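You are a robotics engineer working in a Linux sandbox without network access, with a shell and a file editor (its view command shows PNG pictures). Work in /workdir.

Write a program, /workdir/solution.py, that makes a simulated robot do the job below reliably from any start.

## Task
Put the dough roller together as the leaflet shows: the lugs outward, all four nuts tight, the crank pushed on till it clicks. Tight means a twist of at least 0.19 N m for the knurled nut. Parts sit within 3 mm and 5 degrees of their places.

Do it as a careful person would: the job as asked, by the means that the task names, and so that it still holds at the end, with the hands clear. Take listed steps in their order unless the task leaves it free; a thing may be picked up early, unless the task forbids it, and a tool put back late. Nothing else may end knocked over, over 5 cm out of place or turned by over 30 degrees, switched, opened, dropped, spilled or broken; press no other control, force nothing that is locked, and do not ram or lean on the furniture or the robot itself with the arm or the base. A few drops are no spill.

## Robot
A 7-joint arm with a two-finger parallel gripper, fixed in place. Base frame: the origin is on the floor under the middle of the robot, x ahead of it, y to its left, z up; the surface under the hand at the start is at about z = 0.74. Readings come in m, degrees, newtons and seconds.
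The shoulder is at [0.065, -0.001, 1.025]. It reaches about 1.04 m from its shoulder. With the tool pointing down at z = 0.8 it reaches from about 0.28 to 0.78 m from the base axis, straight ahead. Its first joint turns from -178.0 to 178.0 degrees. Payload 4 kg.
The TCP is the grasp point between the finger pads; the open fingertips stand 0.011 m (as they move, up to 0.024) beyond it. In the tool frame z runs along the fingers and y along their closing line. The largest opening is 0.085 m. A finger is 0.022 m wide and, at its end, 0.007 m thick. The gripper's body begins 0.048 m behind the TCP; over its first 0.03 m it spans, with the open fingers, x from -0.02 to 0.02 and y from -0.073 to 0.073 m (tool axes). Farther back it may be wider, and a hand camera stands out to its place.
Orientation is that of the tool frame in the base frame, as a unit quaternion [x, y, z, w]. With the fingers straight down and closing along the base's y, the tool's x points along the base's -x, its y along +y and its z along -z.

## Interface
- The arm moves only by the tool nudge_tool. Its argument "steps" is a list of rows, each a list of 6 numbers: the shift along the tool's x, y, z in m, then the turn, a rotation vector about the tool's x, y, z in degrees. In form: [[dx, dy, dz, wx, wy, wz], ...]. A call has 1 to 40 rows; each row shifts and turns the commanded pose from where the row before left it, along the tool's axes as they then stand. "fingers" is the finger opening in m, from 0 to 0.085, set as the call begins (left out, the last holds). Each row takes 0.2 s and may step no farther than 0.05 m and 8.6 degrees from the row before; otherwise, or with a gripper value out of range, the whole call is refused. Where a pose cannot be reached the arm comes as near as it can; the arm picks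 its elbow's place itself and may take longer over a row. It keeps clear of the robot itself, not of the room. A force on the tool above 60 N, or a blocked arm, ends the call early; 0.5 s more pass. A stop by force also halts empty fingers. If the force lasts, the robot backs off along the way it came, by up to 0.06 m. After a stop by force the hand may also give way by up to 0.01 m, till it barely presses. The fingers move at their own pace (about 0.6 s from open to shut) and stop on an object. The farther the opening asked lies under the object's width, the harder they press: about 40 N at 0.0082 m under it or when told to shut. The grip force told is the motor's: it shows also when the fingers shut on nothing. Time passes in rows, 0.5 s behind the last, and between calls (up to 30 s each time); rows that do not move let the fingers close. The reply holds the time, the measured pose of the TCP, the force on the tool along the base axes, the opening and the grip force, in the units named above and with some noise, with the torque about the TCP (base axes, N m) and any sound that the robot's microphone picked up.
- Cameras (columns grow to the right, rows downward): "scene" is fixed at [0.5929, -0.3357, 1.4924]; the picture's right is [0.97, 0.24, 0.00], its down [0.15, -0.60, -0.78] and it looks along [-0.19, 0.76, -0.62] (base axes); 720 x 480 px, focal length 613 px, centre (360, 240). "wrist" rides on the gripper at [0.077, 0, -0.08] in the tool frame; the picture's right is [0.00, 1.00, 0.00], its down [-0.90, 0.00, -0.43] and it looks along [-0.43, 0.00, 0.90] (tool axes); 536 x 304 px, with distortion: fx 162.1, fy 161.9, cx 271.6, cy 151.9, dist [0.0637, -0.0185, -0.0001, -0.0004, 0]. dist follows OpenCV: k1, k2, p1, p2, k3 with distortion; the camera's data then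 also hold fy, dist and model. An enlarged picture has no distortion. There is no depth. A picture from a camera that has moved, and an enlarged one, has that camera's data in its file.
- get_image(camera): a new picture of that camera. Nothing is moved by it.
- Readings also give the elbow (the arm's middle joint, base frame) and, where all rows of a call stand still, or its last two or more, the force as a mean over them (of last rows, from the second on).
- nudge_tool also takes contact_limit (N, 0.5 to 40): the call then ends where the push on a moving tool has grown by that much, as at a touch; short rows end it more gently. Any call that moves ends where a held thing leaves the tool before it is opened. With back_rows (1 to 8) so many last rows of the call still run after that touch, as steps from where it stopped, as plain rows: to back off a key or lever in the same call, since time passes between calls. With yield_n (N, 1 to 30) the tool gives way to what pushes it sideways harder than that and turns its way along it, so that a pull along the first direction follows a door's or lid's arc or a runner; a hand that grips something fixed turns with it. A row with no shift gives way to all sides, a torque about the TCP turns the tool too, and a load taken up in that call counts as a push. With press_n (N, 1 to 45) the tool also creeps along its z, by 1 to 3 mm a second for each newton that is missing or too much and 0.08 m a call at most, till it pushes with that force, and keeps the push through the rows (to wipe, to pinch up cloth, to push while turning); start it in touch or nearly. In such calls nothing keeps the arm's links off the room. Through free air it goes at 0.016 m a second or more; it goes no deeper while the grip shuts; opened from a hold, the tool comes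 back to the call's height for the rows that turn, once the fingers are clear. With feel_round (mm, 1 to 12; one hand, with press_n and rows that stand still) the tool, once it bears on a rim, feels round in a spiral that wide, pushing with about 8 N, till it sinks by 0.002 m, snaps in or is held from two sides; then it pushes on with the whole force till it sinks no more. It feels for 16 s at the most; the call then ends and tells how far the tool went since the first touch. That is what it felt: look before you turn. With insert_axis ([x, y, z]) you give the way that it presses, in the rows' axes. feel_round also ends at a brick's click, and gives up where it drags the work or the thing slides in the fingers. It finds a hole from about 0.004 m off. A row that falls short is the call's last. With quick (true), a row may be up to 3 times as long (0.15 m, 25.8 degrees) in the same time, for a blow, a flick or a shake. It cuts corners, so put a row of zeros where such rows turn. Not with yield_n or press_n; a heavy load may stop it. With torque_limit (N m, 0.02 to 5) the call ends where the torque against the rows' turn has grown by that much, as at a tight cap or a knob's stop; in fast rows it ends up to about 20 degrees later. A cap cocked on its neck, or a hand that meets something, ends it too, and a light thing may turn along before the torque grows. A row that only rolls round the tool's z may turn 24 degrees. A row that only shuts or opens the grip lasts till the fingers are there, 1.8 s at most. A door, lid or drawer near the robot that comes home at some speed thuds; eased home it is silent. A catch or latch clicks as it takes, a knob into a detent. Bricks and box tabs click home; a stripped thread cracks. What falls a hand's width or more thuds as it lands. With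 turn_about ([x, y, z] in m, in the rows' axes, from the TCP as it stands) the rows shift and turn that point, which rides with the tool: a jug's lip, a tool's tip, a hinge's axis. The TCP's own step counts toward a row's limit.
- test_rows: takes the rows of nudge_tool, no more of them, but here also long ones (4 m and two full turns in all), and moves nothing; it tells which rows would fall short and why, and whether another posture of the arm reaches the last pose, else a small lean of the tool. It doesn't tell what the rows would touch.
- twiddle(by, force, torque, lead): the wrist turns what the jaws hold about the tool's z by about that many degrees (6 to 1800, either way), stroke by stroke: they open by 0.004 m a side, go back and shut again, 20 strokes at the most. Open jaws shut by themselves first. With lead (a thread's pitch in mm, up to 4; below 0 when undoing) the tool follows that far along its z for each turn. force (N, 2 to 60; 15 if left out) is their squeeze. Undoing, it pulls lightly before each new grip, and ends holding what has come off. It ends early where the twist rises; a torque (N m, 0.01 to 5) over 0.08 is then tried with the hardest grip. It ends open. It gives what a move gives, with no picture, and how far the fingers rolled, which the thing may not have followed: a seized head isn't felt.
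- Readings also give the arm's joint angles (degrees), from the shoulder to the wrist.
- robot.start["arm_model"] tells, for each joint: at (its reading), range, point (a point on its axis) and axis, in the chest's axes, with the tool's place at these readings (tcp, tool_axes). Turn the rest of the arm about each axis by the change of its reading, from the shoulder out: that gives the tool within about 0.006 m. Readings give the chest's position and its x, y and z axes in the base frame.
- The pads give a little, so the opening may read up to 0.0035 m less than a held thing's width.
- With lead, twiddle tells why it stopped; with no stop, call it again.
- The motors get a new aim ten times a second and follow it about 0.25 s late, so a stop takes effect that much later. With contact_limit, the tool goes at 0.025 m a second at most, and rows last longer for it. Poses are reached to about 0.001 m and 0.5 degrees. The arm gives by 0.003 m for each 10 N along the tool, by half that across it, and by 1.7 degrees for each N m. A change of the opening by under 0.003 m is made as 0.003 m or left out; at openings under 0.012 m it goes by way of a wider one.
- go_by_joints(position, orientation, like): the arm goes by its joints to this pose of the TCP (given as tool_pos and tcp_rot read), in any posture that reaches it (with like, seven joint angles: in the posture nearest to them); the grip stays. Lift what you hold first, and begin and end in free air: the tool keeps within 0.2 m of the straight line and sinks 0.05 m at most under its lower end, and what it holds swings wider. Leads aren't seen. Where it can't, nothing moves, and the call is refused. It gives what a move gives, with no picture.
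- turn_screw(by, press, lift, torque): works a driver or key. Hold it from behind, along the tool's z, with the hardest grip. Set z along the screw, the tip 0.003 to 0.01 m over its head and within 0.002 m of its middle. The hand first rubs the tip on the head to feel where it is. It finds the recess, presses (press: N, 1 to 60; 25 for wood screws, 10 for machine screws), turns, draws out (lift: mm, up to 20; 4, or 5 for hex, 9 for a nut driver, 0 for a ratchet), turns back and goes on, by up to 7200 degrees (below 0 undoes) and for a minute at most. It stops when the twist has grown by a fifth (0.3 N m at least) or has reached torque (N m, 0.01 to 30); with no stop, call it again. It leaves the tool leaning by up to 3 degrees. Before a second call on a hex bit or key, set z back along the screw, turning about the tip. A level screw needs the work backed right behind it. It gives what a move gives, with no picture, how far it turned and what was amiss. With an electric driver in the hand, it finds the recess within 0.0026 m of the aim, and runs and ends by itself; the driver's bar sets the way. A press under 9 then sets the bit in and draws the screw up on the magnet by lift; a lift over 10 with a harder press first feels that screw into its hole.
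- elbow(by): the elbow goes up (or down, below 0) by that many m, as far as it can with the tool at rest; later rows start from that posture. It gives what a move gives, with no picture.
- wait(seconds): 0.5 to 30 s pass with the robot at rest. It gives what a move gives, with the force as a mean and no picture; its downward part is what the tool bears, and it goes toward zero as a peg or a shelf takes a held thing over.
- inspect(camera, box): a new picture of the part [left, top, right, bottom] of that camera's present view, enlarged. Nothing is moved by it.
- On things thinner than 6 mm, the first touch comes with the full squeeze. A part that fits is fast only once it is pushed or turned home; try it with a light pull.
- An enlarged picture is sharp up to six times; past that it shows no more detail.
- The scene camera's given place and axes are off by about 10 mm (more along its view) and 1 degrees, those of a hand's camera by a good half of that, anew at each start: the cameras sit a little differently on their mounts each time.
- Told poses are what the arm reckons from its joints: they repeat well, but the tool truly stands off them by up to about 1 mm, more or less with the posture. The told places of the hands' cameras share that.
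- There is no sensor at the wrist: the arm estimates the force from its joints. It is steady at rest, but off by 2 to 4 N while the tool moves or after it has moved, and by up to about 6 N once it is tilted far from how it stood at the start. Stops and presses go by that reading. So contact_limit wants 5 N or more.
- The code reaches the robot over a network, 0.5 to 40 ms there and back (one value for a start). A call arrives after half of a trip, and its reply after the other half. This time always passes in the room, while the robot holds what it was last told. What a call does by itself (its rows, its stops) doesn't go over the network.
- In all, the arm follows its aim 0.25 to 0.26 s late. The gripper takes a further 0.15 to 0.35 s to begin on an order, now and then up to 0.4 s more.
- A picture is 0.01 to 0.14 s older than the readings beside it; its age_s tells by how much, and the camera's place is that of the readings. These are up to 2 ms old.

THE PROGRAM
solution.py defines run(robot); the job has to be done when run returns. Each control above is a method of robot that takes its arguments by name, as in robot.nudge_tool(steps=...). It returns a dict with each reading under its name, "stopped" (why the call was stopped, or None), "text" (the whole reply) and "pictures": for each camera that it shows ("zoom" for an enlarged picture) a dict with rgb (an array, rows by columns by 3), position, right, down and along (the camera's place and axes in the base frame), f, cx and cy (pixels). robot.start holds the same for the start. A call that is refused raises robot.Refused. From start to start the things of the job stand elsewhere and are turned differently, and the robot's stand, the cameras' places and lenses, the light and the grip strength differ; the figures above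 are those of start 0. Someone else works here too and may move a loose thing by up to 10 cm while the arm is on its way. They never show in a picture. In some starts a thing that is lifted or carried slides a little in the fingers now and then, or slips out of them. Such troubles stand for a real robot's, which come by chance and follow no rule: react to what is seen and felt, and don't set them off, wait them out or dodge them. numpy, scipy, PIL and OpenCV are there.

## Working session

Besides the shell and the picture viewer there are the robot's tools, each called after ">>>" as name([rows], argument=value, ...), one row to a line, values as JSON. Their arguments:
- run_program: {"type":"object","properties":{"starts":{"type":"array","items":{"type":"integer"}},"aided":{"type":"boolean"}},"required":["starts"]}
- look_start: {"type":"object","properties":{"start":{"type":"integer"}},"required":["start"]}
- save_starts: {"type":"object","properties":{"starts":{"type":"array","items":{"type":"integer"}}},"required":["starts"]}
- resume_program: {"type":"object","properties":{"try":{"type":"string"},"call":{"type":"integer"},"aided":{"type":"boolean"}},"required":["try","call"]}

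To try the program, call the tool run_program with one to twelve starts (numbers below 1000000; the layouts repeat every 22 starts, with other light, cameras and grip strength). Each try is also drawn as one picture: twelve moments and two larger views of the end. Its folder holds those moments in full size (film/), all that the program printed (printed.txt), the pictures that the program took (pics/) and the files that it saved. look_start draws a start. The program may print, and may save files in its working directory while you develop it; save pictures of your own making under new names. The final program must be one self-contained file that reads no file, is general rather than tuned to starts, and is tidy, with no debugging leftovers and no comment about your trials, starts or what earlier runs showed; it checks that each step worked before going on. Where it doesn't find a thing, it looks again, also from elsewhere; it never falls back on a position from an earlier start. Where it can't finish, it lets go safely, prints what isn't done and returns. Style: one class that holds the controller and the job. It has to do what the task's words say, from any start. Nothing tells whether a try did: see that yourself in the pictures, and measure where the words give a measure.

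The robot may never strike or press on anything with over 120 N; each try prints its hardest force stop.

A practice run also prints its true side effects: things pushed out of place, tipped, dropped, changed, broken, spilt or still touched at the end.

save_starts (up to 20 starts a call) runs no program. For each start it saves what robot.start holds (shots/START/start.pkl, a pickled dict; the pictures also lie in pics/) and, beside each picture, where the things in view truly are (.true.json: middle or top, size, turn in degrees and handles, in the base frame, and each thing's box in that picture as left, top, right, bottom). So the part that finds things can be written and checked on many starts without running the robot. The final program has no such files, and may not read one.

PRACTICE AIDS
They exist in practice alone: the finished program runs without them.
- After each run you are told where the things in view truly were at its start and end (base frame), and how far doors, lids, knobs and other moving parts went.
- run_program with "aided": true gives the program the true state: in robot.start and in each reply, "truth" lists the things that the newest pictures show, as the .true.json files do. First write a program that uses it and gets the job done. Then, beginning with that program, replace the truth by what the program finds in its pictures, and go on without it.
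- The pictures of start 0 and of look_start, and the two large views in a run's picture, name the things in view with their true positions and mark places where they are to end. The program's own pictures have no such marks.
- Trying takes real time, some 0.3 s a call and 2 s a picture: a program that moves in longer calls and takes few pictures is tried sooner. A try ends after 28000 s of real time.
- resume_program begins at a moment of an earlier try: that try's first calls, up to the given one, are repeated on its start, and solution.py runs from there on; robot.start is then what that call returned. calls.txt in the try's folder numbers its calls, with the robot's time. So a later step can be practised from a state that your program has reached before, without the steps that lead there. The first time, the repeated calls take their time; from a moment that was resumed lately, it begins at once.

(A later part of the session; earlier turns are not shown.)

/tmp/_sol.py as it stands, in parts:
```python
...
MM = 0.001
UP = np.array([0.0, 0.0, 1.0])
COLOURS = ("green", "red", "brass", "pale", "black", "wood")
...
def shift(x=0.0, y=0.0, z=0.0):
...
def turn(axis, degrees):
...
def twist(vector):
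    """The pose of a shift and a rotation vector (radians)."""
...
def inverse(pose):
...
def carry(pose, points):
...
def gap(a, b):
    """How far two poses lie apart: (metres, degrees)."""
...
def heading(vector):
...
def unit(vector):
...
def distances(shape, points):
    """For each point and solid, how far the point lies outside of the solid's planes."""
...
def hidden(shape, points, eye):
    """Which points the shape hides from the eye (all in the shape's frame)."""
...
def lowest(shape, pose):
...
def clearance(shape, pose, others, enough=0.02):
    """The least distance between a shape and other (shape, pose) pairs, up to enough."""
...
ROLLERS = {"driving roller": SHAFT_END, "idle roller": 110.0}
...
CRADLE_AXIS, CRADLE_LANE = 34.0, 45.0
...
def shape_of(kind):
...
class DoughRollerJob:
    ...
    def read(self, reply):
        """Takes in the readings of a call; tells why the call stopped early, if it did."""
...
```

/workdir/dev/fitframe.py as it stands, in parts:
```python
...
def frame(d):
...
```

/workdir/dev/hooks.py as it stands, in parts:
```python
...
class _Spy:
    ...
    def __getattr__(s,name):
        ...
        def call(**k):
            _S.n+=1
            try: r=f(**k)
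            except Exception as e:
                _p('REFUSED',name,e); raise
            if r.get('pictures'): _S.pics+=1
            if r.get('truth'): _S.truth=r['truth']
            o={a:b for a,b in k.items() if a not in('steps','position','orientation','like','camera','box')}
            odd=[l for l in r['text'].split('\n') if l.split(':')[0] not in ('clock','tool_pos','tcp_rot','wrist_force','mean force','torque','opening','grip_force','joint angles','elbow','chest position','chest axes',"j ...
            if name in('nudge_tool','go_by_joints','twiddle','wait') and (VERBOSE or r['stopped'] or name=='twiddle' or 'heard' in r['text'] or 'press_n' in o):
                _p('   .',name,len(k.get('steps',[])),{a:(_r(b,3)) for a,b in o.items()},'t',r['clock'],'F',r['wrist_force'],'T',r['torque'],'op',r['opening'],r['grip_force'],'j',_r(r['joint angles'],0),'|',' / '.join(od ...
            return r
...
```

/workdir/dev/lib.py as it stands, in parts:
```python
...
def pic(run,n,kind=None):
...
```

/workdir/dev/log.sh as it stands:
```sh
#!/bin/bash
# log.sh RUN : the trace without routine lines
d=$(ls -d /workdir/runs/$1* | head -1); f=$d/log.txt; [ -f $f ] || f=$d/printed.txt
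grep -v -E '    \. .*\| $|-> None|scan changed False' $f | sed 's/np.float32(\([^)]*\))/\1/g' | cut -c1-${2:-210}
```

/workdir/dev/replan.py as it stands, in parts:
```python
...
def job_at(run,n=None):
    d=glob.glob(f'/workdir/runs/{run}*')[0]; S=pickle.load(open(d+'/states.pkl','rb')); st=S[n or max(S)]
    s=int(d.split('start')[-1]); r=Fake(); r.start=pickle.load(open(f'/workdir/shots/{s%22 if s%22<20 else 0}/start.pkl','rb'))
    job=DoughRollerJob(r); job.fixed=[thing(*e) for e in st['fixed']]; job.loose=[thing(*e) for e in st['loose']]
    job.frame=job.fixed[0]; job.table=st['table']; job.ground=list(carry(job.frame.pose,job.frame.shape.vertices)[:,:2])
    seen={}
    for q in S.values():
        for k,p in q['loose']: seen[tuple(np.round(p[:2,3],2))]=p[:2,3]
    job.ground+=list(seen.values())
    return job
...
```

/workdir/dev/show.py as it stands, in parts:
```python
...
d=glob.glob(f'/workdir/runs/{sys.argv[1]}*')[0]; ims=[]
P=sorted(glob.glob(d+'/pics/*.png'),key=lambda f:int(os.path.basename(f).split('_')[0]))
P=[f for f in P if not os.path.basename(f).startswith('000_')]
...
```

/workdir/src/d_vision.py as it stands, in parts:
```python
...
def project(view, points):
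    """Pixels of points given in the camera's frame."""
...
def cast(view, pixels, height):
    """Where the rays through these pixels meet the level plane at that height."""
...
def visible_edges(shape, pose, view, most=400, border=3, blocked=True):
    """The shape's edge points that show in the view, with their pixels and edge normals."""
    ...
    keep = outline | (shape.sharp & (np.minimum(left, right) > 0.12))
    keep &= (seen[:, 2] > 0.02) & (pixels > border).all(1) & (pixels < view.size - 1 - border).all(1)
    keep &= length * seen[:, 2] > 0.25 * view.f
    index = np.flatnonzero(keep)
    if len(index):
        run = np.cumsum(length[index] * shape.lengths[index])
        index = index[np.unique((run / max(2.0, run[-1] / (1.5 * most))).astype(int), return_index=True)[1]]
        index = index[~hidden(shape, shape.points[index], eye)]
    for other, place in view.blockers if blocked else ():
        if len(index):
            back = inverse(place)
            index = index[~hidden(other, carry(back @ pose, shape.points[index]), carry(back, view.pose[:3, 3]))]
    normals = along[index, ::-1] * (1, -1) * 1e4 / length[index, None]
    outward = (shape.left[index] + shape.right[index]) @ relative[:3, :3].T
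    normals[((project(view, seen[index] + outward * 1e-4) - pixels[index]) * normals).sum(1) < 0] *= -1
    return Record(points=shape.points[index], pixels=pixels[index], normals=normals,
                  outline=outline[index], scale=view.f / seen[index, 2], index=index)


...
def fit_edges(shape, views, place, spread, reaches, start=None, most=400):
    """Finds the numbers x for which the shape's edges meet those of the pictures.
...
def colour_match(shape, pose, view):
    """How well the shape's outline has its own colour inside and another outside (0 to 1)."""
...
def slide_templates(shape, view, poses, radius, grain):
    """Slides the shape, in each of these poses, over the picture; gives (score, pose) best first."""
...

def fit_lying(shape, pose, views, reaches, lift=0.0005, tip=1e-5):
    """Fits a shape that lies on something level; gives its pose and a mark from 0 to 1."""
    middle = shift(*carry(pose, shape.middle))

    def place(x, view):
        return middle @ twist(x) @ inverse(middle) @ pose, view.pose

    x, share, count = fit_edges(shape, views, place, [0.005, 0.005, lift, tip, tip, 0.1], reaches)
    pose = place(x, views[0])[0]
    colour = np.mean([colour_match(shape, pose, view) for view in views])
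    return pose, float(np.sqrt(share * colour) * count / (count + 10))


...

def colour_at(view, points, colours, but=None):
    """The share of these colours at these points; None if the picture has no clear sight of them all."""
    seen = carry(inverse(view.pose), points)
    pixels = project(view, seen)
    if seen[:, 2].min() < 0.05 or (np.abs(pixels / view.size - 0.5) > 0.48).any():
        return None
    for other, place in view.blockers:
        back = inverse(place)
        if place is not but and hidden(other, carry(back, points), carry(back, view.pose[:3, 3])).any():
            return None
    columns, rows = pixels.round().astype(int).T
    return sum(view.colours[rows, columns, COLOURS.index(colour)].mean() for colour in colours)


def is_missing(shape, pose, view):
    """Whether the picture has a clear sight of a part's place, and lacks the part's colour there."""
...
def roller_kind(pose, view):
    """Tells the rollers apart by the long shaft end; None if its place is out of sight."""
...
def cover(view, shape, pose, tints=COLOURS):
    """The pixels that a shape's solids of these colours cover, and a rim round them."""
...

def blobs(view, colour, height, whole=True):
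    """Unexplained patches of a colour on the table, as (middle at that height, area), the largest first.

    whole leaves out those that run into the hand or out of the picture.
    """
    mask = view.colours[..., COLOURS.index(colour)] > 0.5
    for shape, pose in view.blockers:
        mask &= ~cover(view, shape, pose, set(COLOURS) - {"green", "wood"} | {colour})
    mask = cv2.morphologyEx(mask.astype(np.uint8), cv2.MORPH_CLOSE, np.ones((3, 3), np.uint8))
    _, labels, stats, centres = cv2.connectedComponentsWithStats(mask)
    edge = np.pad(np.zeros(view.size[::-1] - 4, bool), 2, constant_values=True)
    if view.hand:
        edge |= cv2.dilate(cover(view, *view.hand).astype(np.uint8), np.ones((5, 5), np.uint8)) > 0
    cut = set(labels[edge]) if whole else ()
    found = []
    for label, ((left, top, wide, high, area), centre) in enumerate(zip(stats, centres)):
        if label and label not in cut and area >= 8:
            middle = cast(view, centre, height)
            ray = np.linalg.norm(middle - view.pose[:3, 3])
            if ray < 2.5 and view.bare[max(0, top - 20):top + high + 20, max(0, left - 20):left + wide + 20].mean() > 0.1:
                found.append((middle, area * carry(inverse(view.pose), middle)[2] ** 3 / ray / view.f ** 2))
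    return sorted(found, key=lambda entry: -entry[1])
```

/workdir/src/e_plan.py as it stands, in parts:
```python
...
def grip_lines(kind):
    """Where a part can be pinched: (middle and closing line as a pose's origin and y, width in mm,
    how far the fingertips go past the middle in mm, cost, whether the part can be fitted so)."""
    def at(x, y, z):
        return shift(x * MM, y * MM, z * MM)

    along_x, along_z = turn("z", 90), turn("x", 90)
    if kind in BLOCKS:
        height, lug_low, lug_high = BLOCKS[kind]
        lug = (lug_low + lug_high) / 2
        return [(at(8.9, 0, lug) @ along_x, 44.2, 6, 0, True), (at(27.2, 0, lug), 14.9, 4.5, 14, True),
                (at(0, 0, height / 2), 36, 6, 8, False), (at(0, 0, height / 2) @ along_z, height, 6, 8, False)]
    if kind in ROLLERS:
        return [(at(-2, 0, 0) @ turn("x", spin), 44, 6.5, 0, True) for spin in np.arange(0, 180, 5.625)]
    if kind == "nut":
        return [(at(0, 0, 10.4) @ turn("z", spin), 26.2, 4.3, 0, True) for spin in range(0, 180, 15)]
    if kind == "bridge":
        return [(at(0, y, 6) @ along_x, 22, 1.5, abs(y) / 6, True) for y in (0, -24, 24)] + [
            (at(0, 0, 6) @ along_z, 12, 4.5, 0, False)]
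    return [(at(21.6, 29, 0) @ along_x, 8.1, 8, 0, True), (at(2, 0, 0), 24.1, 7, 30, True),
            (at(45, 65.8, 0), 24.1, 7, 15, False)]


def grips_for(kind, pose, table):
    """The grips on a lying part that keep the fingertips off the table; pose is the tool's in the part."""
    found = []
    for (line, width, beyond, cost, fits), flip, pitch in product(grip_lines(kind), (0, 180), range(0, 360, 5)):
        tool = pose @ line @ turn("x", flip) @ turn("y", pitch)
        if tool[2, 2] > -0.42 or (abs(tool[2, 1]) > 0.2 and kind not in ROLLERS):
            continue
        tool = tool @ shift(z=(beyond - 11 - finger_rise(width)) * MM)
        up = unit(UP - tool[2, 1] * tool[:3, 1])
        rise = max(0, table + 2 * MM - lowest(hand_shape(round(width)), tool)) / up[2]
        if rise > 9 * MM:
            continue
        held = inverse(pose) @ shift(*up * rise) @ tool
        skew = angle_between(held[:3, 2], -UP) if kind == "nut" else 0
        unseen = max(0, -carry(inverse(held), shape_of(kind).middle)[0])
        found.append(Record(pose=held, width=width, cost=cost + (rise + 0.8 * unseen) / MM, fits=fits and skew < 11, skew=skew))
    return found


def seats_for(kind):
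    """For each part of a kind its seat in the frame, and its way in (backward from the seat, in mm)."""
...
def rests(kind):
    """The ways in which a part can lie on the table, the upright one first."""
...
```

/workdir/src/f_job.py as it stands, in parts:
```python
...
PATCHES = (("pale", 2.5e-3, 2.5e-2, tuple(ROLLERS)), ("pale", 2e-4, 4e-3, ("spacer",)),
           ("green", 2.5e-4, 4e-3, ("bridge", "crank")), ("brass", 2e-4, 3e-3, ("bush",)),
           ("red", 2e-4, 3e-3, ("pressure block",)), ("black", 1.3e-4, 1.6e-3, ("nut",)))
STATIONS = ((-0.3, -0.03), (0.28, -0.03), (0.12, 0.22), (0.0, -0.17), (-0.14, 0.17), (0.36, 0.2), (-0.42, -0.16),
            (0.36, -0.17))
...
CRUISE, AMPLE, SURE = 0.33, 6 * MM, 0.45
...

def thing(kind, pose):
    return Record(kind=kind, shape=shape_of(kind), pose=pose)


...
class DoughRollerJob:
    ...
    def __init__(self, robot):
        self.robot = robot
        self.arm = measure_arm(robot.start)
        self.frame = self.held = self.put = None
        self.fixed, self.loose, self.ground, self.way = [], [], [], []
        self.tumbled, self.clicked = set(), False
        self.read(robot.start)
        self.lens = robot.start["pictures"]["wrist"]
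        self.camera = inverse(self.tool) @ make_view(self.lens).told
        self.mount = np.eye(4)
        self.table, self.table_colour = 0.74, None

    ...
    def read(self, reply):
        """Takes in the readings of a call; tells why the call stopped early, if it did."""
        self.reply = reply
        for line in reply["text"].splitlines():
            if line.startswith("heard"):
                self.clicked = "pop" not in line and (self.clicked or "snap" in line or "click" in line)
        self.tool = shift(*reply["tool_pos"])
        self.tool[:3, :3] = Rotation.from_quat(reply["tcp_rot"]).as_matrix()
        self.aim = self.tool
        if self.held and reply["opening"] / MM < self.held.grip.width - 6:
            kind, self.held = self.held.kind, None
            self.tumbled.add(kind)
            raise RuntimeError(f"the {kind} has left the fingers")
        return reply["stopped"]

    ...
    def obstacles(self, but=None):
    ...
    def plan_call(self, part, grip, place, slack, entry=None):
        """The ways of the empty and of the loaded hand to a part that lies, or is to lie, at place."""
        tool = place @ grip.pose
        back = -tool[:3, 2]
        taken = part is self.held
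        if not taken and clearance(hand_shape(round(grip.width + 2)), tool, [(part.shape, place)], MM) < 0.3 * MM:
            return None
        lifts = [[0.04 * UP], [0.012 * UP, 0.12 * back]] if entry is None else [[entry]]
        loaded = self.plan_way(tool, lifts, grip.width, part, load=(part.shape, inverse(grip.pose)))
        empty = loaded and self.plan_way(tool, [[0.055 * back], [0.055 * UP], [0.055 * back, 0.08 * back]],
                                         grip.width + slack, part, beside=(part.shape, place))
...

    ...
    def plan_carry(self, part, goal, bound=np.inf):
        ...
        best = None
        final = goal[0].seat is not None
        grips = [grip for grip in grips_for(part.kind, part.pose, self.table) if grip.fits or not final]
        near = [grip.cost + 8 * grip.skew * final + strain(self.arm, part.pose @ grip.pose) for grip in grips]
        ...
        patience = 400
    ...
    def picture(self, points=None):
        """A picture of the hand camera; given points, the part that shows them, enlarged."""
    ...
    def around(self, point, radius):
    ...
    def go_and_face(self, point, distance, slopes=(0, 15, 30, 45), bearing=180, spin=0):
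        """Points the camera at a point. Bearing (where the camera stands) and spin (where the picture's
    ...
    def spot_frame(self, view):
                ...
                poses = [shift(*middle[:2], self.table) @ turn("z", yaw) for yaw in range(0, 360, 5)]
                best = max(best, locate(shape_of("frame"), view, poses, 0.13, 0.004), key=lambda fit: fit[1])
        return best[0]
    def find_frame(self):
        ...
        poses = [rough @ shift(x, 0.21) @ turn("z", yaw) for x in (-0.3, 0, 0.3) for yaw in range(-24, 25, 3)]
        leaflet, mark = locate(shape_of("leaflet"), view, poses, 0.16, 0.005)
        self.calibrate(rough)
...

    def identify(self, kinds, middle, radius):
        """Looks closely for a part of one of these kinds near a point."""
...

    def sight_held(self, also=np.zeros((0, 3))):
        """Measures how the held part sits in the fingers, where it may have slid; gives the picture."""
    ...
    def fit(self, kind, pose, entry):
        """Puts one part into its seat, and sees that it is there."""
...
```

```bash
cd /workdir && for s in 6 28; do echo == $s; dev/log.sh 015_start$s 230 | awk '/X mode/{p=1} p' | grep -v -E "sight_lying|scan changed|X held"; done
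```

```text
== 6
[ 93| 49] X mode arm lean 15>-83 j4 38 j7 37
[106| 53] sight_held share 0.73 0.74 234 moved [-0.8, 0.1, 0.9] -0.7 0.4s [102.5, 127.1, 312.4] yaw 7.6 tilt 0.8 err [-0.2, 0.3, -0.5] yaw -127.2 vs -37.0 tilt 90
[109| 53]    . nudge_tool 10 {'contact_limit': 6.0} t 132.2 F [0.6, 0.1, 1.2] T [-0.07, 0.04, 0.15] op 0.0079 36.0 j [-73.0, 63.0, 2.0, 54.0, 3.0, 48.0, -18.0] | stopped in row 10: touch
[111| 53] X mode hub2 lean 0>-84 j4 26 j7 -107
[116| 55] identify ('spacer',) [116.0, -249.0, 15.0] [0.69] -> ('spacer', '[123.3, -264.5, -0.2] yaw -112.1 tilt 0.0', 'err [-34.5, 287.1, -0.4] yaw 113.1 vs -43.0 tilt 0') 0.2s
[117| 56] X mode hub2 lean 0>-84 j4 26 j7 -107
[128| 60] sight_held share 0.7 0.7 333 moved [0.8, -0.1, 0.8] -0.1 0.4s [157.0, 58.5, 311.4] yaw -44.9 tilt 0.1 err [-0.4, 0.1, -0.1] yaw -179.6 vs -90.0 tilt 90
[131| 60]    . nudge_tool 10 {'contact_limit': 6.0} t 176.0 F [2.1, -0.1, -0.1] T [0.05, 0.23, 0.1] op 0.0241 35.7 j [-79.0, 68.0, 0.0, 41.0, -0.0, 71.0, -10.0] | stopped in row 10: touch
[133| 60] X mode hub5 lean 0>-84 j4 39 j7 -11
[148| 66] sight_held share 0.73 0.73 334 moved [-0.8, -0.2, 0.8] -0.3 0.4s [208.6, 20.1, 313.4] yaw 44.6 tilt 0.2 err [-0.1, -0.7, -0.0] yaw -90.1 vs 0.0 tilt 90
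[150| 66]    . nudge_tool 10 {'contact_limit': 6.0} t 207.6 F [-0.4, 1.2, 1.8] T [-0.02, 0.05, -0.04] op 0.0238 36.0 j [-79.0, 69.0, 0.0, 40.0, -0.0, 71.0, -11.0] | stopped in row 10: touch
[152| 66] X mode handle lean 10>-135 j4 41 j7 -18
[167| 71] sight_held share 0.77 0.77 222 moved [-0.2, 0.1, 0.4] -0.6 0.4s [215.6, 22.0, 314.1] yaw 44.6 tilt 0.5 err [-0.7, -0.0, 0.2] yaw -90.2 vs 0.0 tilt 90
[172| 71] X mode arm lean 10>165 j4 35 j7 -79
[185| 73]    . nudge_tool 16 {} t 271.0 F [0.8, -1.1, 0.2] T [0.06, 0.23, 0.09] op 0.0 27.6 j [-73.0, 62.0, 4.0, 23.0, 6.0, 92.0, -75.0] | heard: thud / stopped in row 9: the held thing left the tool
[185| 73] !! arm the crank has left the fingers
[189| 75] identify ('bridge', 'crank') [281.0, 101.0, 15.0] [0.32, 0.79, 0.31] -> ('crank', '[291.9, 81.0, 12.2] yaw 75.6 tilt 0.0', 'err [0.1, -0.6, -0.3] yaw -59.2 vs 31.0 tilt 90') 1.1s
[190| 76] X mode hub2 lean 5>-104 j4 35 j7 24
[203| 81] sight_held share 0.73 0.74 334 moved [0.7, -0.1, -1.1] -0.3 0.4s [248.6, 26.6, 313.3] yaw 75.5 tilt 0.4 err [1.0, 0.3, -0.3] yaw -59.2 vs 30.0 tilt 90
[206| 81]    . nudge_tool 10 {'contact_limit': 6.0} t 307.5 F [-0.4, -0.5, -0.3] T [0.05, 0.02, 0.02] op 0.0241 36.1 j [-79.0, 64.0, 0.0, 52.0, 1.0, 59.0, -12.0] | stopped in row 10: touch
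[208| 81] X mode hub5 lean 0>-84 j4 39 j7 -11
[223| 86] sight_held share 0.72 0.72 335 moved [0.0, -0.1, -0.5] 0.2 0.4s [208.5, 21.7, 315.4] yaw 44.9 tilt 0.1 err [0.3, 0.3, -0.0] yaw -89.9 vs 0.0 tilt 90
[225| 86]    . nudge_tool 10 {'contact_limit': 6.0} t 340.3 F [-0.8, -0.4, 1.0] T [-0.11, -0.03, 0.1] op 0.0238 35.5 j [-79.0, 69.0, 1.0, 40.0, -1.0, 71.0, -10.0] | stopped in row 10: touch
[227| 86] X mode handle lean 10>-135 j4 41 j7 -18
[242| 91] sight_held share 0.76 0.78 244 moved [-0.5, 0.0, 0.5] -0.7 0.4s [214.6, 20.3, 314.1] yaw 44.8 tilt 0.5 err [-0.0, -0.1, -0.8] yaw -90.0 vs 0.0 tilt 90
[245| 91]    . nudge_tool 10 {'contact_limit': 6.0} t 375.9 F [0.6, -1.5, 1.4] T [0.13, 0.11, -0.04] op 0.0241 35.6 j [-76.0, 65.0, 0.0, 49.0, -3.0, 55.0, 18.0] | stopped in row 10: touch
[247| 91] X mode arm lean 10>165 j4 35 j7 -79
[261| 95] sight_held share 0.61 0.61 185 moved [-0.3, 0.2, -0.5] 0.1 0.3s [237.7, 14.0, 312.9] yaw 74.6 tilt 0.2 err [0.4, 0.2, 0.2] yaw -60.1 vs 30.0 tilt 90
[264| 95]    . nudge_tool 10 {'contact_limit': 6.0} t 416.6 F [0.3, -0.1, 1.0] T [-0.03, 0.01, 0.06] op 0.0079 35.9 j [-78.0, 67.0, 0.0, 44.0, 2.0, 59.0, -13.0] | stopped in row 10: touch
[266| 95] X mode hub2 None
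[266| 95] Traceback (most recent call last):
  File "solution.py", line 1695, in run
    try: _run(_Spy(robot))
         ~~~~^^^^^^^^^^^^^
  File "solution.py", line 1577, in run
    DoughRollerJob(robot).run()
    ~~~~~~~~~~~~~~~~~~~~~~~~~^^
  File "solution.py", line 1730, in _exp
    if self.pick(plan): break
       ~~~~~~~~~^^^^^^
  File "solution.py", line 1369, in pick
    part, grip, way = plan.part, plan.grip, plan.pick.empty
                      ^^^^^^^^^
AttributeError: 'NoneType' object has no attribute 'part'

[266| 95] !! CRASH AttributeError("'NoneType' object has no attribute 'part'") (1369, 'pick')
[266| 95] !! END wall 249 cpu 26 fitted 0 clock 419.6
== 28
[ 88| 44] X mode arm lean 15>-82 j4 37 j7 37
[ 93| 47] identify ('driving roller', 'idle roller') [-138.0, 193.0, 15.0] [0.48, 0.48] -> ('driving roller', '[-192.8, 206.6, 34.0] yaw 3.8 tilt 0.0', 'err [67.5, -275.5, 0.0] yaw -131.1 vs 130.0 tilt 90') 1.0s
[ 94| 48] cradle [-198.8, 252.4, 0.0] yaw 4.6 tilt 0.0
[ 95| 49] X mode arm lean 15>-82 j4 37 j7 37
[107| 54] sight_held share 0.71 0.72 204 moved [-0.4, -0.1, 0.7] -0.7 0.4s [103.5, 127.8, 313.0] yaw 7.6 tilt 0.2 err [0.7, -0.1, -0.2] yaw -127.4 vs -37.0 tilt 90
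[110| 54]    . nudge_tool 10 {'contact_limit': 6.0} t 139.4 F [0.9, 1.5, 3.5] T [-0.03, 0.01, 0.06] op 0.008 36.7 j [-73.0, 63.0, 3.0, 54.0, 3.0, 48.0, -18.0] | stopped in row 10: touch
[112| 54] X mode hub2 lean 0>-110 j4 26 j7 -107
[120| 59] identify ('spacer',) [114.0, -254.0, 15.0] [0.62] -> ('spacer', '[124.5, -269.9, -0.1] yaw 100.0 tilt 0.0', 'err [-26.3, 277.4, 0.1] yaw -34.9 vs -43.0 tilt 0') 0.2s
[120| 59] X mode hub2 lean 0>-110 j4 26 j7 -107
[133| 65] sight_held share 0.58 0.63 335 moved [0.7, -0.1, -0.8] 0.3 0.5s [155.6, 58.1, 312.3] yaw -45.1 tilt 0.7 err [-0.6, -0.2, 0.9] yaw -180.0 vs -91.0 tilt 90
[136| 65]    . nudge_tool 10 {'contact_limit': 6.0} t 186.3 F [1.0, 0.7, 4.3] T [0.07, 0.22, 0.07] op 0.024 37.2 j [-79.0, 68.0, -0.0, 41.0, 0.0, 71.0, -11.0] | stopped in row 10: touch
[138| 65] X mode hub5 lean 0>-110 j4 39 j7 -11
[152| 70] sight_held share 0.58 0.59 332 moved [0.2, -0.1, -0.3] -0.3 0.5s [209.0, 22.1, 315.2] yaw 45.2 tilt 0.4 err [0.7, -0.9, 1.0] yaw -89.7 vs 0.0 tilt 90
[154| 70]    . nudge_tool 10 {'contact_limit': 6.0} t 220.6 F [1.2, 1.2, 5.8] T [0.01, 0.33, 0.13] op 0.024 37.1 j [-79.0, 68.0, 0.0, 40.0, 0.0, 71.0, -11.0] | stopped in row 10: touch
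[156| 70] X mode handle lean 10>-135 j4 41 j7 -18
[170| 74]    . nudge_tool 16 {} t 245.3 F [0.6, -1.2, 2.2] T [0.21, 0.06, -0.22] op 0.0 28.0 j [-73.0, 63.0, 2.0, 32.0, 1.0, 75.0, -16.0] | stopped in row 5: the held thing left the tool
[170| 74] !! handle the crank has left the fingers
[176| 78] identify ('spacer',) [5.0, 183.0, 15.0] [0.56] -> ('spacer', '[41.8, 173.6, 0.2] yaw 66.0 tilt 0.0', 'err [7.1, -15.4, 0.2] yaw -68.9 vs 111.0 tilt 0') 0.3s
[178| 80] identify ('bridge', 'crank') [95.0, 164.0, 15.0] [0.3, 0.34, 0.77] -> ('crank', '[74.9, 144.4, 12.2] yaw 96.0 tilt 180.0', 'err [0.9, 0.2, 0.3] yaw -38.9 vs -129.0 tilt 90') 1.2s
[178| 80] X mode arm lean 0>-110 j4 30 j7 -64
[192| 86] sight_held share 0.53 0.55 211 moved [-0.0, -0.2, -0.6] 0.2 0.4s [46.6, 69.3, 312.8] yaw 96.1 tilt 179.3 err [-0.1, 0.1, 1.1] yaw -38.9 vs -129.0 tilt 90
[195| 86]    . nudge_tool 10 {'contact_limit': 6.0} t 286.3 F [0.7, 1.0, 2.6] T [-0.05, 0.16, -0.02] op 0.008 36.9 j [-62.0, 32.0, 1.0, 134.0, -3.0, 15.0, 6.0] | stopped in row 10: touch
[197| 86] X mode hub2 lean 0>-110 j4 139 j7 96
[211| 90] sight_held share 0.7 0.7 344 moved [-0.1, -0.0, -0.5] 0.2 0.5s [-41.2, -243.0, 312.9] yaw 165.1 tilt 179.5 err [0.6, 1.1, 0.5] yaw 30.1 vs -60.0 tilt 90
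[214| 90]    . nudge_tool 10 {'contact_limit': 6.0} t 328.9 F [1.9, 0.0, 4.6] T [0.2, 0.33, 0.17] op 0.024 37.2 j [-75.0, 68.0, 2.0, 40.0, -2.0, 72.0, 16.0] | stopped in row 10: touch
[216| 90] X mode hub5 lean 0>-110 j4 40 j7 15
[230| 98] identify ('spacer',) [27.0, 151.0, 15.0] [0.81] -> ('spacer', '[41.5, 173.8, 0.4] yaw -113.9 tilt 0.0', 'err [1.0, 1.2, 0.4] yaw 111.2 vs 111.0 tilt 0') 0.3s
[231| 99] identify ('bridge', 'crank') [257.0, 153.0, 15.0] [0.28, 0.36, 0.82] -> ('crank', '[234.5, 140.3, 12.4] yaw 76.4 tilt 180.0', 'err [0.8, -0.3, 0.4] yaw -58.5 vs -149.0 tilt 90') 1.3s
[231| 99] X mode hub5 lean 10>-104 j4 39 j7 20
[244|104] sight_held share 0.75 0.76 331 moved [0.4, 0.1, 0.5] 0.4 0.5s [201.5, 89.7, 313.5] yaw 76.4 tilt 179.7 err [0.4, -0.3, -0.2] yaw -58.5 vs -149.0 tilt 90
[248|104] X mode handle lean 15>-105 j4 42 j7 24
[263|109] sight_held share 0.49 0.54 215 moved [-0.4, -0.1, -0.8] 1.5 0.4s [176.4, 74.5, 313.4] yaw 75.2 tilt 178.7 err [0.2, 0.4, 0.4] yaw -59.7 vs -150.0 tilt 90
[266|109]    . nudge_tool 10 {'contact_limit': 6.0} t 415.3 F [1.0, 3.1, 1.8] T [-0.24, 0.1, -0.08] op 0.024 36.7 j [-76.0, 66.0, 2.0, 48.0, 1.0, 52.0, -14.0] | stopped in row 10: touch
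[268|109] X mode arm lean 15>-45 j4 22 j7 85
[283|114] sight_held share 0.48 0.5 160 moved [-0.2, -0.1, -0.6] 0.9 0.3s [146.1, 75.9, 315.1] yaw 44.8 tilt 179.0 err [0.2, -0.5, 1.5] yaw -90.1 vs 180.0 tilt 90
[283|114] !! arm there is no way to set the crank down
[284|114]    . nudge_tool 1 {'fingers': 0.085} t 448.0 F [2.3, -0.3, 0.5] T [-0.03, 0.48, -0.04] op 0.0853 0.1 j [-83.0, 53.0, -3.0, 20.0, -13.0, 104.0, 78.0] | heard: thud
[289|118] identify ('bridge', 'crank') [83.0, 241.0, 15.0] [0.38, 0.74, 0.31] -> ('crank', '[84.6, 263.0, 12.4] yaw -135.9 tilt 0.0', 'err [0.7, 0.3, 0.3] yaw 89.2 vs 179.0 tilt 90') 1.2s
[290|119] X mode hub2 None
[290|119] Traceback (most recent call last):
  File "solution.py", line 1695, in run
    try: _run(_Spy(robot))
         ~~~~^^^^^^^^^^^^^
  File "solution.py", line 1577, in run
    DoughRollerJob(robot).run()
    ~~~~~~~~~~~~~~~~~~~~~~~~~^^
  File "solution.py", line 1730, in _exp
    if self.pick(plan): break
       ~~~~~~~~~^^^^^^
  File "solution.py", line 1369, in pick
    part, grip, way = plan.part, plan.grip, plan.pick.empty
                      ^^^^^^^^^
AttributeError: 'NoneType' object has no attribute 'part'

[290|119] !! CRASH AttributeError("'NoneType' object has no attribute 'part'") (1369, 'pick')
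[290|119] !! END wall 299 cpu 46 fitted 0 clock 448.7
```

```bash
cd /workdir && cat > dev/redo.py <<'E'
"""redo.py RUN pic... : draws what a picture's state holds and redoes identify offline"""
exec(open('/workdir/dev/replan.py').read())
def pics_of(run):
    d=glob.glob(f'/workdir/runs/{run}*')[0]
    P=sorted(glob.glob(d+'/pics/*.png'),key=lambda f:int(os.path.basename(f).split('_')[0]))
    return d,[f for f in P if not os.path.basename(f).startswith('000_')]
def load_view(run,n):
    d,P=pics_of(run); S=pickle.load(open(d+'/states.pkl','rb')); st=S[n]
    best=None
    for f in P:
        j=json.load(open(f[:-4]+'.json'))
        if 'position' not in j: continue
        e=np.linalg.norm(np.array(j['position'])-(st['tool']@shift(.077,0,-.08))[:3,3])
        if e<0.004:
            k=abs(P.index(f)-(n-1))
            if best is None or k<best[0]: best=(k,f)
    return st,best and best[1]
E
ls runs/015_start6/pics | grep png | wc -l; ls runs/015_start6/pics | grep png | head -70 | tr '\n' ' '
```

```text
97
000_scene.png 000_wrist.png 001_scene.png 005_wrist.png 007_zoom.png 011_zoom.png 017_zoom.png 023_zoom.png 029_zoom.png 035_zoom.png 041_wrist.png 042_zoom.png 043_zoom.png 044_zoom.png 045_zoom.png 046_zoom.png 047_zoom.png 048_zoom.png 049_zoom.png 050_zoom.png 051_zoom.png 052_zoom.png 053_zoom.png 055_zoom.png 056_zoom.png 057_zoom.png 062_wrist.png 063_zoom.png 064_zoom.png 065_zoom.png 066_zoom.png 067_zoom.png 068_zoom.png 069_zoom.png 070_zoom.png 071_zoom.png 076_wrist.png 080_wrist.png 081_zoom.png 082_zoom.png 084_zoom.png 088_wrist.png 095_wrist.png 096_zoom.png 097_zoom.png 098_zoom.png 099_zoom.png 100_zoom.png 106_wrist.png 107_zoom.png 108_zoom.png 112_wrist.png 113_zoom.png 116_zoom.png 124_zoom.png 135_wrist.png 136_zoom.png 137_zoom.png 138_wrist.png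 139_zoom.png 143_zoom.png 150_zoom.png 160_wrist.png 161_zoom.png 162_zoom.png 163_zoom.png 167_zoom.png 173_zoom.png 183_wrist.png 184_zoom.png 
```

```bash
cd /workdir && python3 dev/show.py 015_start6 2 p54 p55 && cp dev/m.png /tmp/a.png && python3 dev/show.py 015_start28 4 p45 p47 p58 p59 && python3 -c "
from PIL import Image
a=Image.open('/tmp/a.png');b=Image.open('dev/m.png');m=Image.new('RGB',(1608,612))
m.paste(a,(0,0));m.paste(b.crop((0,0,536,306)),(1072,0));m.paste(b.crop((536,0,2144,306)),(0,306));m.save('dev/m.png')"
```

```text
(no output)
```

View /workdir/dev/m.png

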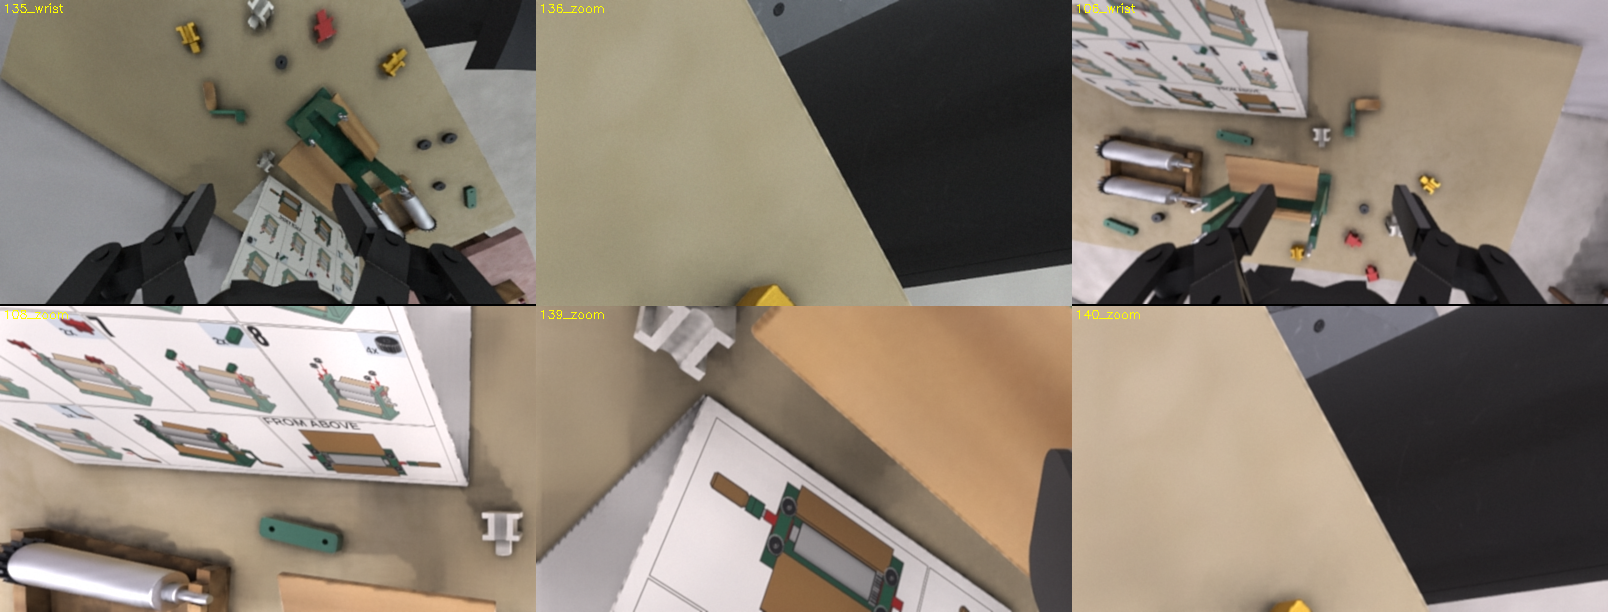

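```bash
cd /workdir
cat > dev/sub.py <<'E'
def sub(path, pairs):
    s=open('/workdir/'+path).read()
    for a,b in pairs:
        assert s.count(a)==1,(s.count(a),a)
        s=s.replace(a,b)
    open('/workdir/'+path,'w').write(s)
def cut(path, a, b, new):
    """replaces from a up to (not including) b"""
    s=open('/workdir/'+path).read()
    assert s.count(a)==1,(s.count(a),a)
    i=s.index(a); j=s.index(b,i+1) if b else len(s)
    open('/workdir/'+path,'w').write(s[:i]+new+s[j:])
E
python3 - <<'E'
import sys; sys.path.insert(0,'/workdir/dev')
from sub import *
sub('src/d_vision.py',[
('''    for other, place in view.blockers if blocked else ():
        if len(index):
            back = inverse(place)
            index = index[~hidden(other, carry(back @ pose, shape.points[index]), carry(back, view.pose[:3, 3]))]
''','''    camera = view.pose[:3, 3]
    ray = carry(pose, shape.middle) - camera
    for other, place in view.blockers if blocked else ():
        aside = carry(place, other.middle) - camera
        aside -= ray * np.clip(aside @ ray / (ray @ ray), 0, 1)
        if len(index) and np.linalg.norm(aside) < shape.radius + other.radius:
            back = inverse(place)
            index = index[~hidden(other, carry(back @ pose, shape.points[index]), carry(back, camera))]
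'''),
])
cut('src/d_vision.py','def fit_lying(','def colour_at(','''def fit_lying(shape, pose, views, reaches, askew=False):
    """Fits a shape that lies level, or else askew; gives its pose and a mark from 0 to 1."""
    middle = shift(*carry(pose, shape.middle))
    lift, tip = (0.004, 0.08) if askew else (0.0005, 1e-5)

    def place(x, view):
        return middle @ twist(x) @ inverse(middle) @ pose, view.pose

    x, share, count = fit_edges(shape, views, place, [0.005, 0.005, lift, tip, tip, 0.1], reaches)
    pose = place(x, views[0])[0]
    colour = np.mean([colour_match(shape, pose, view) for view in views])
    return pose, float(np.sqrt(share * colour) * count / (count + 10))


def best_depth(shape, pose, views):
    """Moves a pose along the first picture's line of sight till the shape has its colours in the others."""
    ray = unit(carry(pose, shape.middle) - views[0].pose[:3, 3])
    steps = np.arange(-0.04, 0.041, 0.002)
    points = carry(pose, shape.points) + steps[:, None, None] * ray
    scores = -abs(steps)
    for view in views[1:]:
        columns, rows = np.clip(project(view, carry(inverse(view.pose), points)), 0, view.size - 1).round().astype(int).T
        scores += view.colours[rows, columns, shape.colours[:, None]].mean(0)
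    return shift(*ray * steps[np.convolve(scores, np.ones(3), "same").argmax()]) @ pose


def locate(shape, views, poses, radius, grain=0.001, tries=3, askew=False):
    """Fits of a lying shape within radius of these poses, as (pose, mark), the best first."""
    fits, tried = [(poses[0], 0.0)], []
    reaches = np.array([4, 3, 2, 1.5, 1, 0.7] if askew else [3, 2, 1, 0.7]) * grain
    for _, pose in slide_templates(shape, views[0], poses, radius, grain):
        if all(gap(pose, other)[1] > 20 or gap(pose, other)[0] > 8 * grain + 0.4 * askew * shape.radius for other in tried):
            tried.append(pose)
            fits.append(fit_lying(shape, best_depth(shape, pose, views) if askew and views[1:] else pose, views, reaches, askew))
            if len(tried) == tries:
                break
    return sorted(fits, key=lambda fit: -fit[1])


def in_sight(shape, pose, view):
    """The share of a shape's edges that is neither hidden nor out of the picture."""
    return len(visible_edges(shape, pose, view, 10000).index) / max(
        1, len(visible_edges(shape, pose, view, 10000, -10000, blocked=False).index))


def evidence(shape, pose, view, mark):
    """Weighs a fit's mark by the length of the edges that show, so that shapes can be compared."""
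    edges = visible_edges(shape, pose, view, 10000)
    return (mark - 0.3) * np.maximum(shape.lengths[edges.index], 2 / edges.scale).sum()


''')
cut('src/d_vision.py','def blobs(',None,'''def blobs(view, colour, height, whole=True, bare=0.1):
    """Unexplained patches of a colour, as (middle at that height, area), the largest first.

    whole leaves out those that run into the hand or out of the picture; bare is the least share of
    the table's colour round a patch.
    """
    mask = view.colours[..., COLOURS.index(colour)] > 0.5
    for shape, pose in view.blockers:
        mask &= ~cover(view, shape, pose, set(COLOURS) - {"green", "wood"} | {colour})
    mask = cv2.morphologyEx(mask.astype(np.uint8), cv2.MORPH_CLOSE, np.ones((3, 3), np.uint8))
    _, labels, stats, centres = cv2.connectedComponentsWithStats(mask)
    edge = np.pad(np.zeros(view.size[::-1] - 4, bool), 2, constant_values=True)
    if view.hand:
        edge |= cv2.dilate(cover(view, *view.hand).astype(np.uint8), np.ones((5, 5), np.uint8)) > 0
    cut = set(labels[edge]) if whole else ()
    found = []
    for label, ((left, top, wide, high, area), centre) in enumerate(zip(stats, centres)):
        if label and label not in cut and area >= 8:
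            middle = cast(view, centre, height)
            ray = np.linalg.norm(middle - view.pose[:3, 3])
            if ray < 2.5 and view.bare[max(0, top - 20):top + high + 20, max(0, left - 20):left + wide + 20].mean() >= bare:
                found.append((middle, area * carry(inverse(view.pose), middle)[2] ** 3 / ray / view.f ** 2))
    return sorted(found, key=lambda entry: -entry[1])


def first_hit(eye, point, obstacles):
    """The place, on the way from the eye to a point, of a thing seen there: just before what that way meets."""
    ray = np.linspace(eye, point, 200)
    inside = np.any([distances(shape, carry(inverse(pose), ray)).min(1) < 0 for shape, pose in obstacles], axis=0)
    return ray[inside.argmax()] + 0.015 * unit(eye - point) if inside.any() else point
''')
sub('src/e_plan.py',[
('''    return [(at(21.6, 29, 0) @ along_x, 8.1, 8, 0, True), (at(2, 0, 0), 24.1, 7, 30, True),
            (at(45, 65.8, 0), 24.1, 7, 15, False)]''','''    return [(at(21.6, 33, 0) @ along_x, 8.1, 8, 3, False), (at(21.6, 33, 0) @ along_z, 12.4, 7, 3, False)] + [
        (at(*middle, 0) @ turn("x", spin), 24.1, 8, cost, cost < 5 and spin == 0)
        for middle, cost in (((4.5, 0), 0), ((1.5, 0), 2), ((45, 65.8), 10)) for spin in range(0, 180, 30)]'''),
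('''        if tool[2, 2] > -0.42 or (abs(tool[2, 1]) > 0.2 and kind not in ROLLERS):
            continue
''','''        slant = 0 if kind in ROLLERS else abs(tool[2, 1])
        if tool[2, 2] > -0.42 or slant > (0.75 if askew else 0.2):
            continue
'''),
('def grips_for(kind, pose, table):','def grips_for(kind, pose, table, askew=False):'),
('''        found.append(Record(pose=held, width=width, cost=cost + (rise + 0.8 * unseen) / MM, fits=fits and skew < 11, skew=skew))
''','''        found.append(Record(pose=held, width=width, cost=cost + 30 * slant + (rise + 0.8 * unseen) / MM,
                            fits=fits and skew < 11, skew=skew))
'''),
])
s=open('/workdir/src/e_plan.py').read()
s+='''

def postures(kind, spot, table, level):
    """Poses in which a part may lie at a spot: upright, in its other rests, or askew on something."""
    shape = shape_of(kind)
    lying = [shift(z=CRADLE_AXIS * MM)] * (kind in ROLLERS) + rests(kind)
    poses = [shift(*spot[:2], table) @ turn("z", yaw) @ rest for rest in lying[:1 if level else None]
             for yaw in ([0] if kind == "nut" and abs(rest[2, 2]) > 0.9 else range(0, 360, 4 if kind in ROLLERS else 9))]
    if level:
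        return poses
    if kind in ROLLERS:
        turns = [turn("z", yaw) @ turn("y", tilt) for yaw in range(0, 360, 4) for tilt in (-24, -12, 0, 12, 24)]
        spot = spot + 0.03 * UP
    else:
        turns = [twist(np.r_[0, 0, 0, vector]) for vector in Rotation.random(400 if kind == "nut" else 3000, 0).as_rotvec()]
    return poses + [shift(*spot) @ turned @ shift(*-shape.middle) for turned in turns]
'''
open('/workdir/src/e_plan.py','w').write(s.replace('def postures(','def lying_poses('))
sub('src/f_job.py',[
('''def thing(kind, pose):
    return Record(kind=kind, shape=shape_of(kind), pose=pose)''','''def thing(kind, pose, askew=False):
    return Record(kind=kind, shape=shape_of(kind), pose=pose, askew=askew, regrips=0)'''),
('self.tumbled, self.clicked = set(), False','self.mishap, self.clicked = None, False'),
('''            self.tumbled.add(kind)
            raise''','''            self.mishap = self.tool[:3, 3] * (1, 1, 0) + self.table * UP
            raise'''),
("lifts = [[0.04 * UP], [0.012 * UP, 0.12 * back]] if entry is None else [[entry]]",
 "lifts = [[0.04 * UP], [0.012 * UP, 0.12 * back], [0.09 * UP]] if entry is None else [[entry]]"),
("grips_for(part.kind, part.pose, self.table) if","grips_for(part.kind, part.pose, self.table, part.askew) if"),
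('locate(shape_of("frame"), view, poses, 0.13, 0.004)','locate(shape_of("frame"), [view], poses, 0.13, 0.004)[0]'),
('locate(shape_of("leaflet"), view, poses, 0.16, 0.005)','locate(shape_of("leaflet"), [view], poses, 0.16, 0.005)[0]'),
])
cut('src/f_job.py','    def identify(','    def sight_held(','''    def recognise(self, kinds, spot, radius, views):
        """The part of one of these kinds that the pictures show near a spot; with one picture, an upright one."""
        askew, found = len(views) > 1, []
        for kind in kinds:
            shape = shape_of(kind)
            for pose, mark in locate(shape, views, lying_poses(kind, spot, self.table, not askew), radius,
                                     0.0015 if kind in ROLLERS else 0.0008, 24 if askew else 3, askew):
                if (mark > SURE and max(in_sight(shape, pose, view) for view in views) > 0.5
                        and min(lowest(shape, pose) - self.table, clearance(shape, pose, self.obstacles())) > -0.005
                        and (kind not in ROLLERS or any(roller_kind(pose, view) == kind for view in views))):
                    if kind in ("spacer", "bridge") and pose[2, 2] < 0:
                        pose = pose @ shift(z=shape.high[2]) @ turn("x", 180)
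                    found.append((sum(evidence(shape, pose, view, mark) for view in views), thing(kind, pose, askew)))
                    break
        return max(found, key=lambda entry: entry[0])[1] if found else None

    def identify(self, kinds, spot, closely=False):
        """Looks for a part of one of these kinds near a spot: from here, or closely from several sides."""
        radius = 0.06 if kinds[0] in ROLLERS or "crank" in kinds else 0.025
        region = self.around(spot, radius + max(shape_of(kind).radius for kind in kinds))
        views = [] if closely else [self.picture(region)]
        for slopes, bearing in (((0, 15, 30), 180), ((30, 20), 90), ((30, 20), 270), ((45, 35), 150), ((45, 35), 210)):
            if closely and len(views) < 3 and self.go_and_face(spot, 0.38, slopes, bearing):
                views.append(self.picture(region))
        part = views and self.recognise(kinds, spot, radius, views)
        if part:
            self.add(part)

    def add(self, part):
        """Enters a part in the list of loose ones; under a roller, looks for the cradle."""
        middle = carry(part.pose, part.shape.middle)
        self.loose = [item for item in self.loose
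                      if np.linalg.norm(carry(item.pose, item.shape.middle) - middle) > 0.02] + [part]
        self.ground.append(middle[:2])
        if part.kind in ROLLERS and abs(part.pose[2, 3] - self.table - CRADLE_AXIS * MM) < 0.003:
            view = self.picture(self.around(middle, 0.17))
            under = shift(*part.pose[:2, 3], self.table) @ turn("z", heading(part.pose[:3, 0]))
            pose, mark = max((fit_lying(shape_of("cradle"), under @ shift(0, side * CRADLE_LANE * MM), [view],
                                        np.array([3, 2, 1]) * MM) for side in (-1, 1)), key=lambda fit: fit[1])
            if mark > 0.3 or not any(item.kind == "cradle" for item in self.fixed):
                self.fixed = [item for item in self.fixed if item.kind != "cradle"] + [thing("cradle", pose)]

    def scan(self):
        """Brings the list of loose parts up to date with a wide picture, which it gives.

        After a mishap, parts may lie any way up and are left to the closer look of a search.
        """
        view = self.picture()
        self.loose = [part for part in self.loose if not is_missing(part.shape, part.pose, view)]
        for colour, least, most, kinds in PATCHES if self.mishap is None else ():
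            tried = []
            while True:
                view.blockers = [view.hand] + self.obstacles()
                spots = [spot for spot, area in blobs(view, colour, self.table + 0.015)
                         if least < area < most and self.within_range(spot, view, tried)]
                if not spots:
                    break
                tried.append(spots[0])
                self.identify(kinds, spots[0])
        return view

    def within_range(self, spot, view, tried):
        return (np.linalg.norm(spot - self.frame.pose[:3, 3]) < 0.75 and np.linalg.norm(spot - view.pose[:3, 3]) < 0.62
                and all(np.linalg.norm(spot - other) > 0.025 for other in tried))

    def missing(self, kinds):
        """The kinds of which not all parts have been found."""
        known = [item.kind for item in self.fixed + self.loose]
        return [kind for kind in kinds if known.count(kind) < len(seats_for(kind))]

    def search(self, kinds):
        """Looks over the table from one station after another, till no part of these kinds is missing."""
        stations = list(carry(self.frame.pose, [(x, y, 0) for x, y in STATIONS]))
        for spin in (0, 80, -80):
            tried = {kind: [] for kind in kinds}
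            for station in stations if self.mishap is None else [self.mishap] + stations:
                if self.missing(kinds) and self.go_and_face(station, 0.42, spin=spin):
                    view = self.scan()
                    for kind in self.missing(kinds) if self.mishap is not None else ():
                        self.follow_up(kind, view, tried[kind])
            if self.missing(kinds) and self.mishap is None:
                self.mishap = stations[0]

    def follow_up(self, kind, view, tried):
        """Looks closely at the patches in a wide picture that might be a missing part, the likeliest first."""
        colour, least, most, _ = next(patch for patch in PATCHES if kind in patch[3])
        view.blockers = [view.hand] + self.obstacles()
        middle = self.frame.pose[:3, 3]
        spots = [first_hit(view.pose[:3, 3], spot, self.obstacles())
                 for bare, reach in ((0.1, np.inf), (0, 0.25)) for spot, area in blobs(view, colour, self.table + 0.015, bare=bare)
                 if 0.5 * least < area < 2 * most and np.linalg.norm(spot - middle) < reach]
        for spot in sorted(spots, key=lambda spot: np.linalg.norm(spot - self.mishap)):
            if self.missing([kind]) and self.within_range(spot, view, tried):
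                tried.append(spot)
                self.identify([kind], spot, closely=True)

    def sight_lying(self, part):
        """Measures a lying part from close by; tells whether it is still there."""
        middle = carry(part.pose, part.shape.middle)
        view = self.picture(carry(part.pose, part.shape.vertices) * 1.4 - 0.4 * middle)
        view.blockers = [view.hand] + self.obstacles(part)
        pose, mark = fit_lying(part.shape, part.pose, [view], np.array([4, 3, 2, 1, 0.6]) * MM)
        poses = [shift(*middle) @ turn("z", yaw) @ shift(*-middle) @ part.pose for yaw in range(-12, 13, 4)]
        other, other_mark = locate(part.shape, [view], poses, 0.02, 0.0008, tries=1)[0]
        part.pose = other if other_mark > mark + 0.03 else pose
        return max(mark, other_mark) > 0.35

''')
E
grep -n "tumbled\|self.scan()\|self.search(" src/f_job.py
```

```text
472:                    view = self.scan()
584:        if self.scan():
619:            self.tumbled.add(part.kind)
628:                self.scan()
629:                self.search(lambda: any(part.kind == kind for part in self.loose), (0, 80))
780:        self.search(lambda: not self.missing(STEPS))
```

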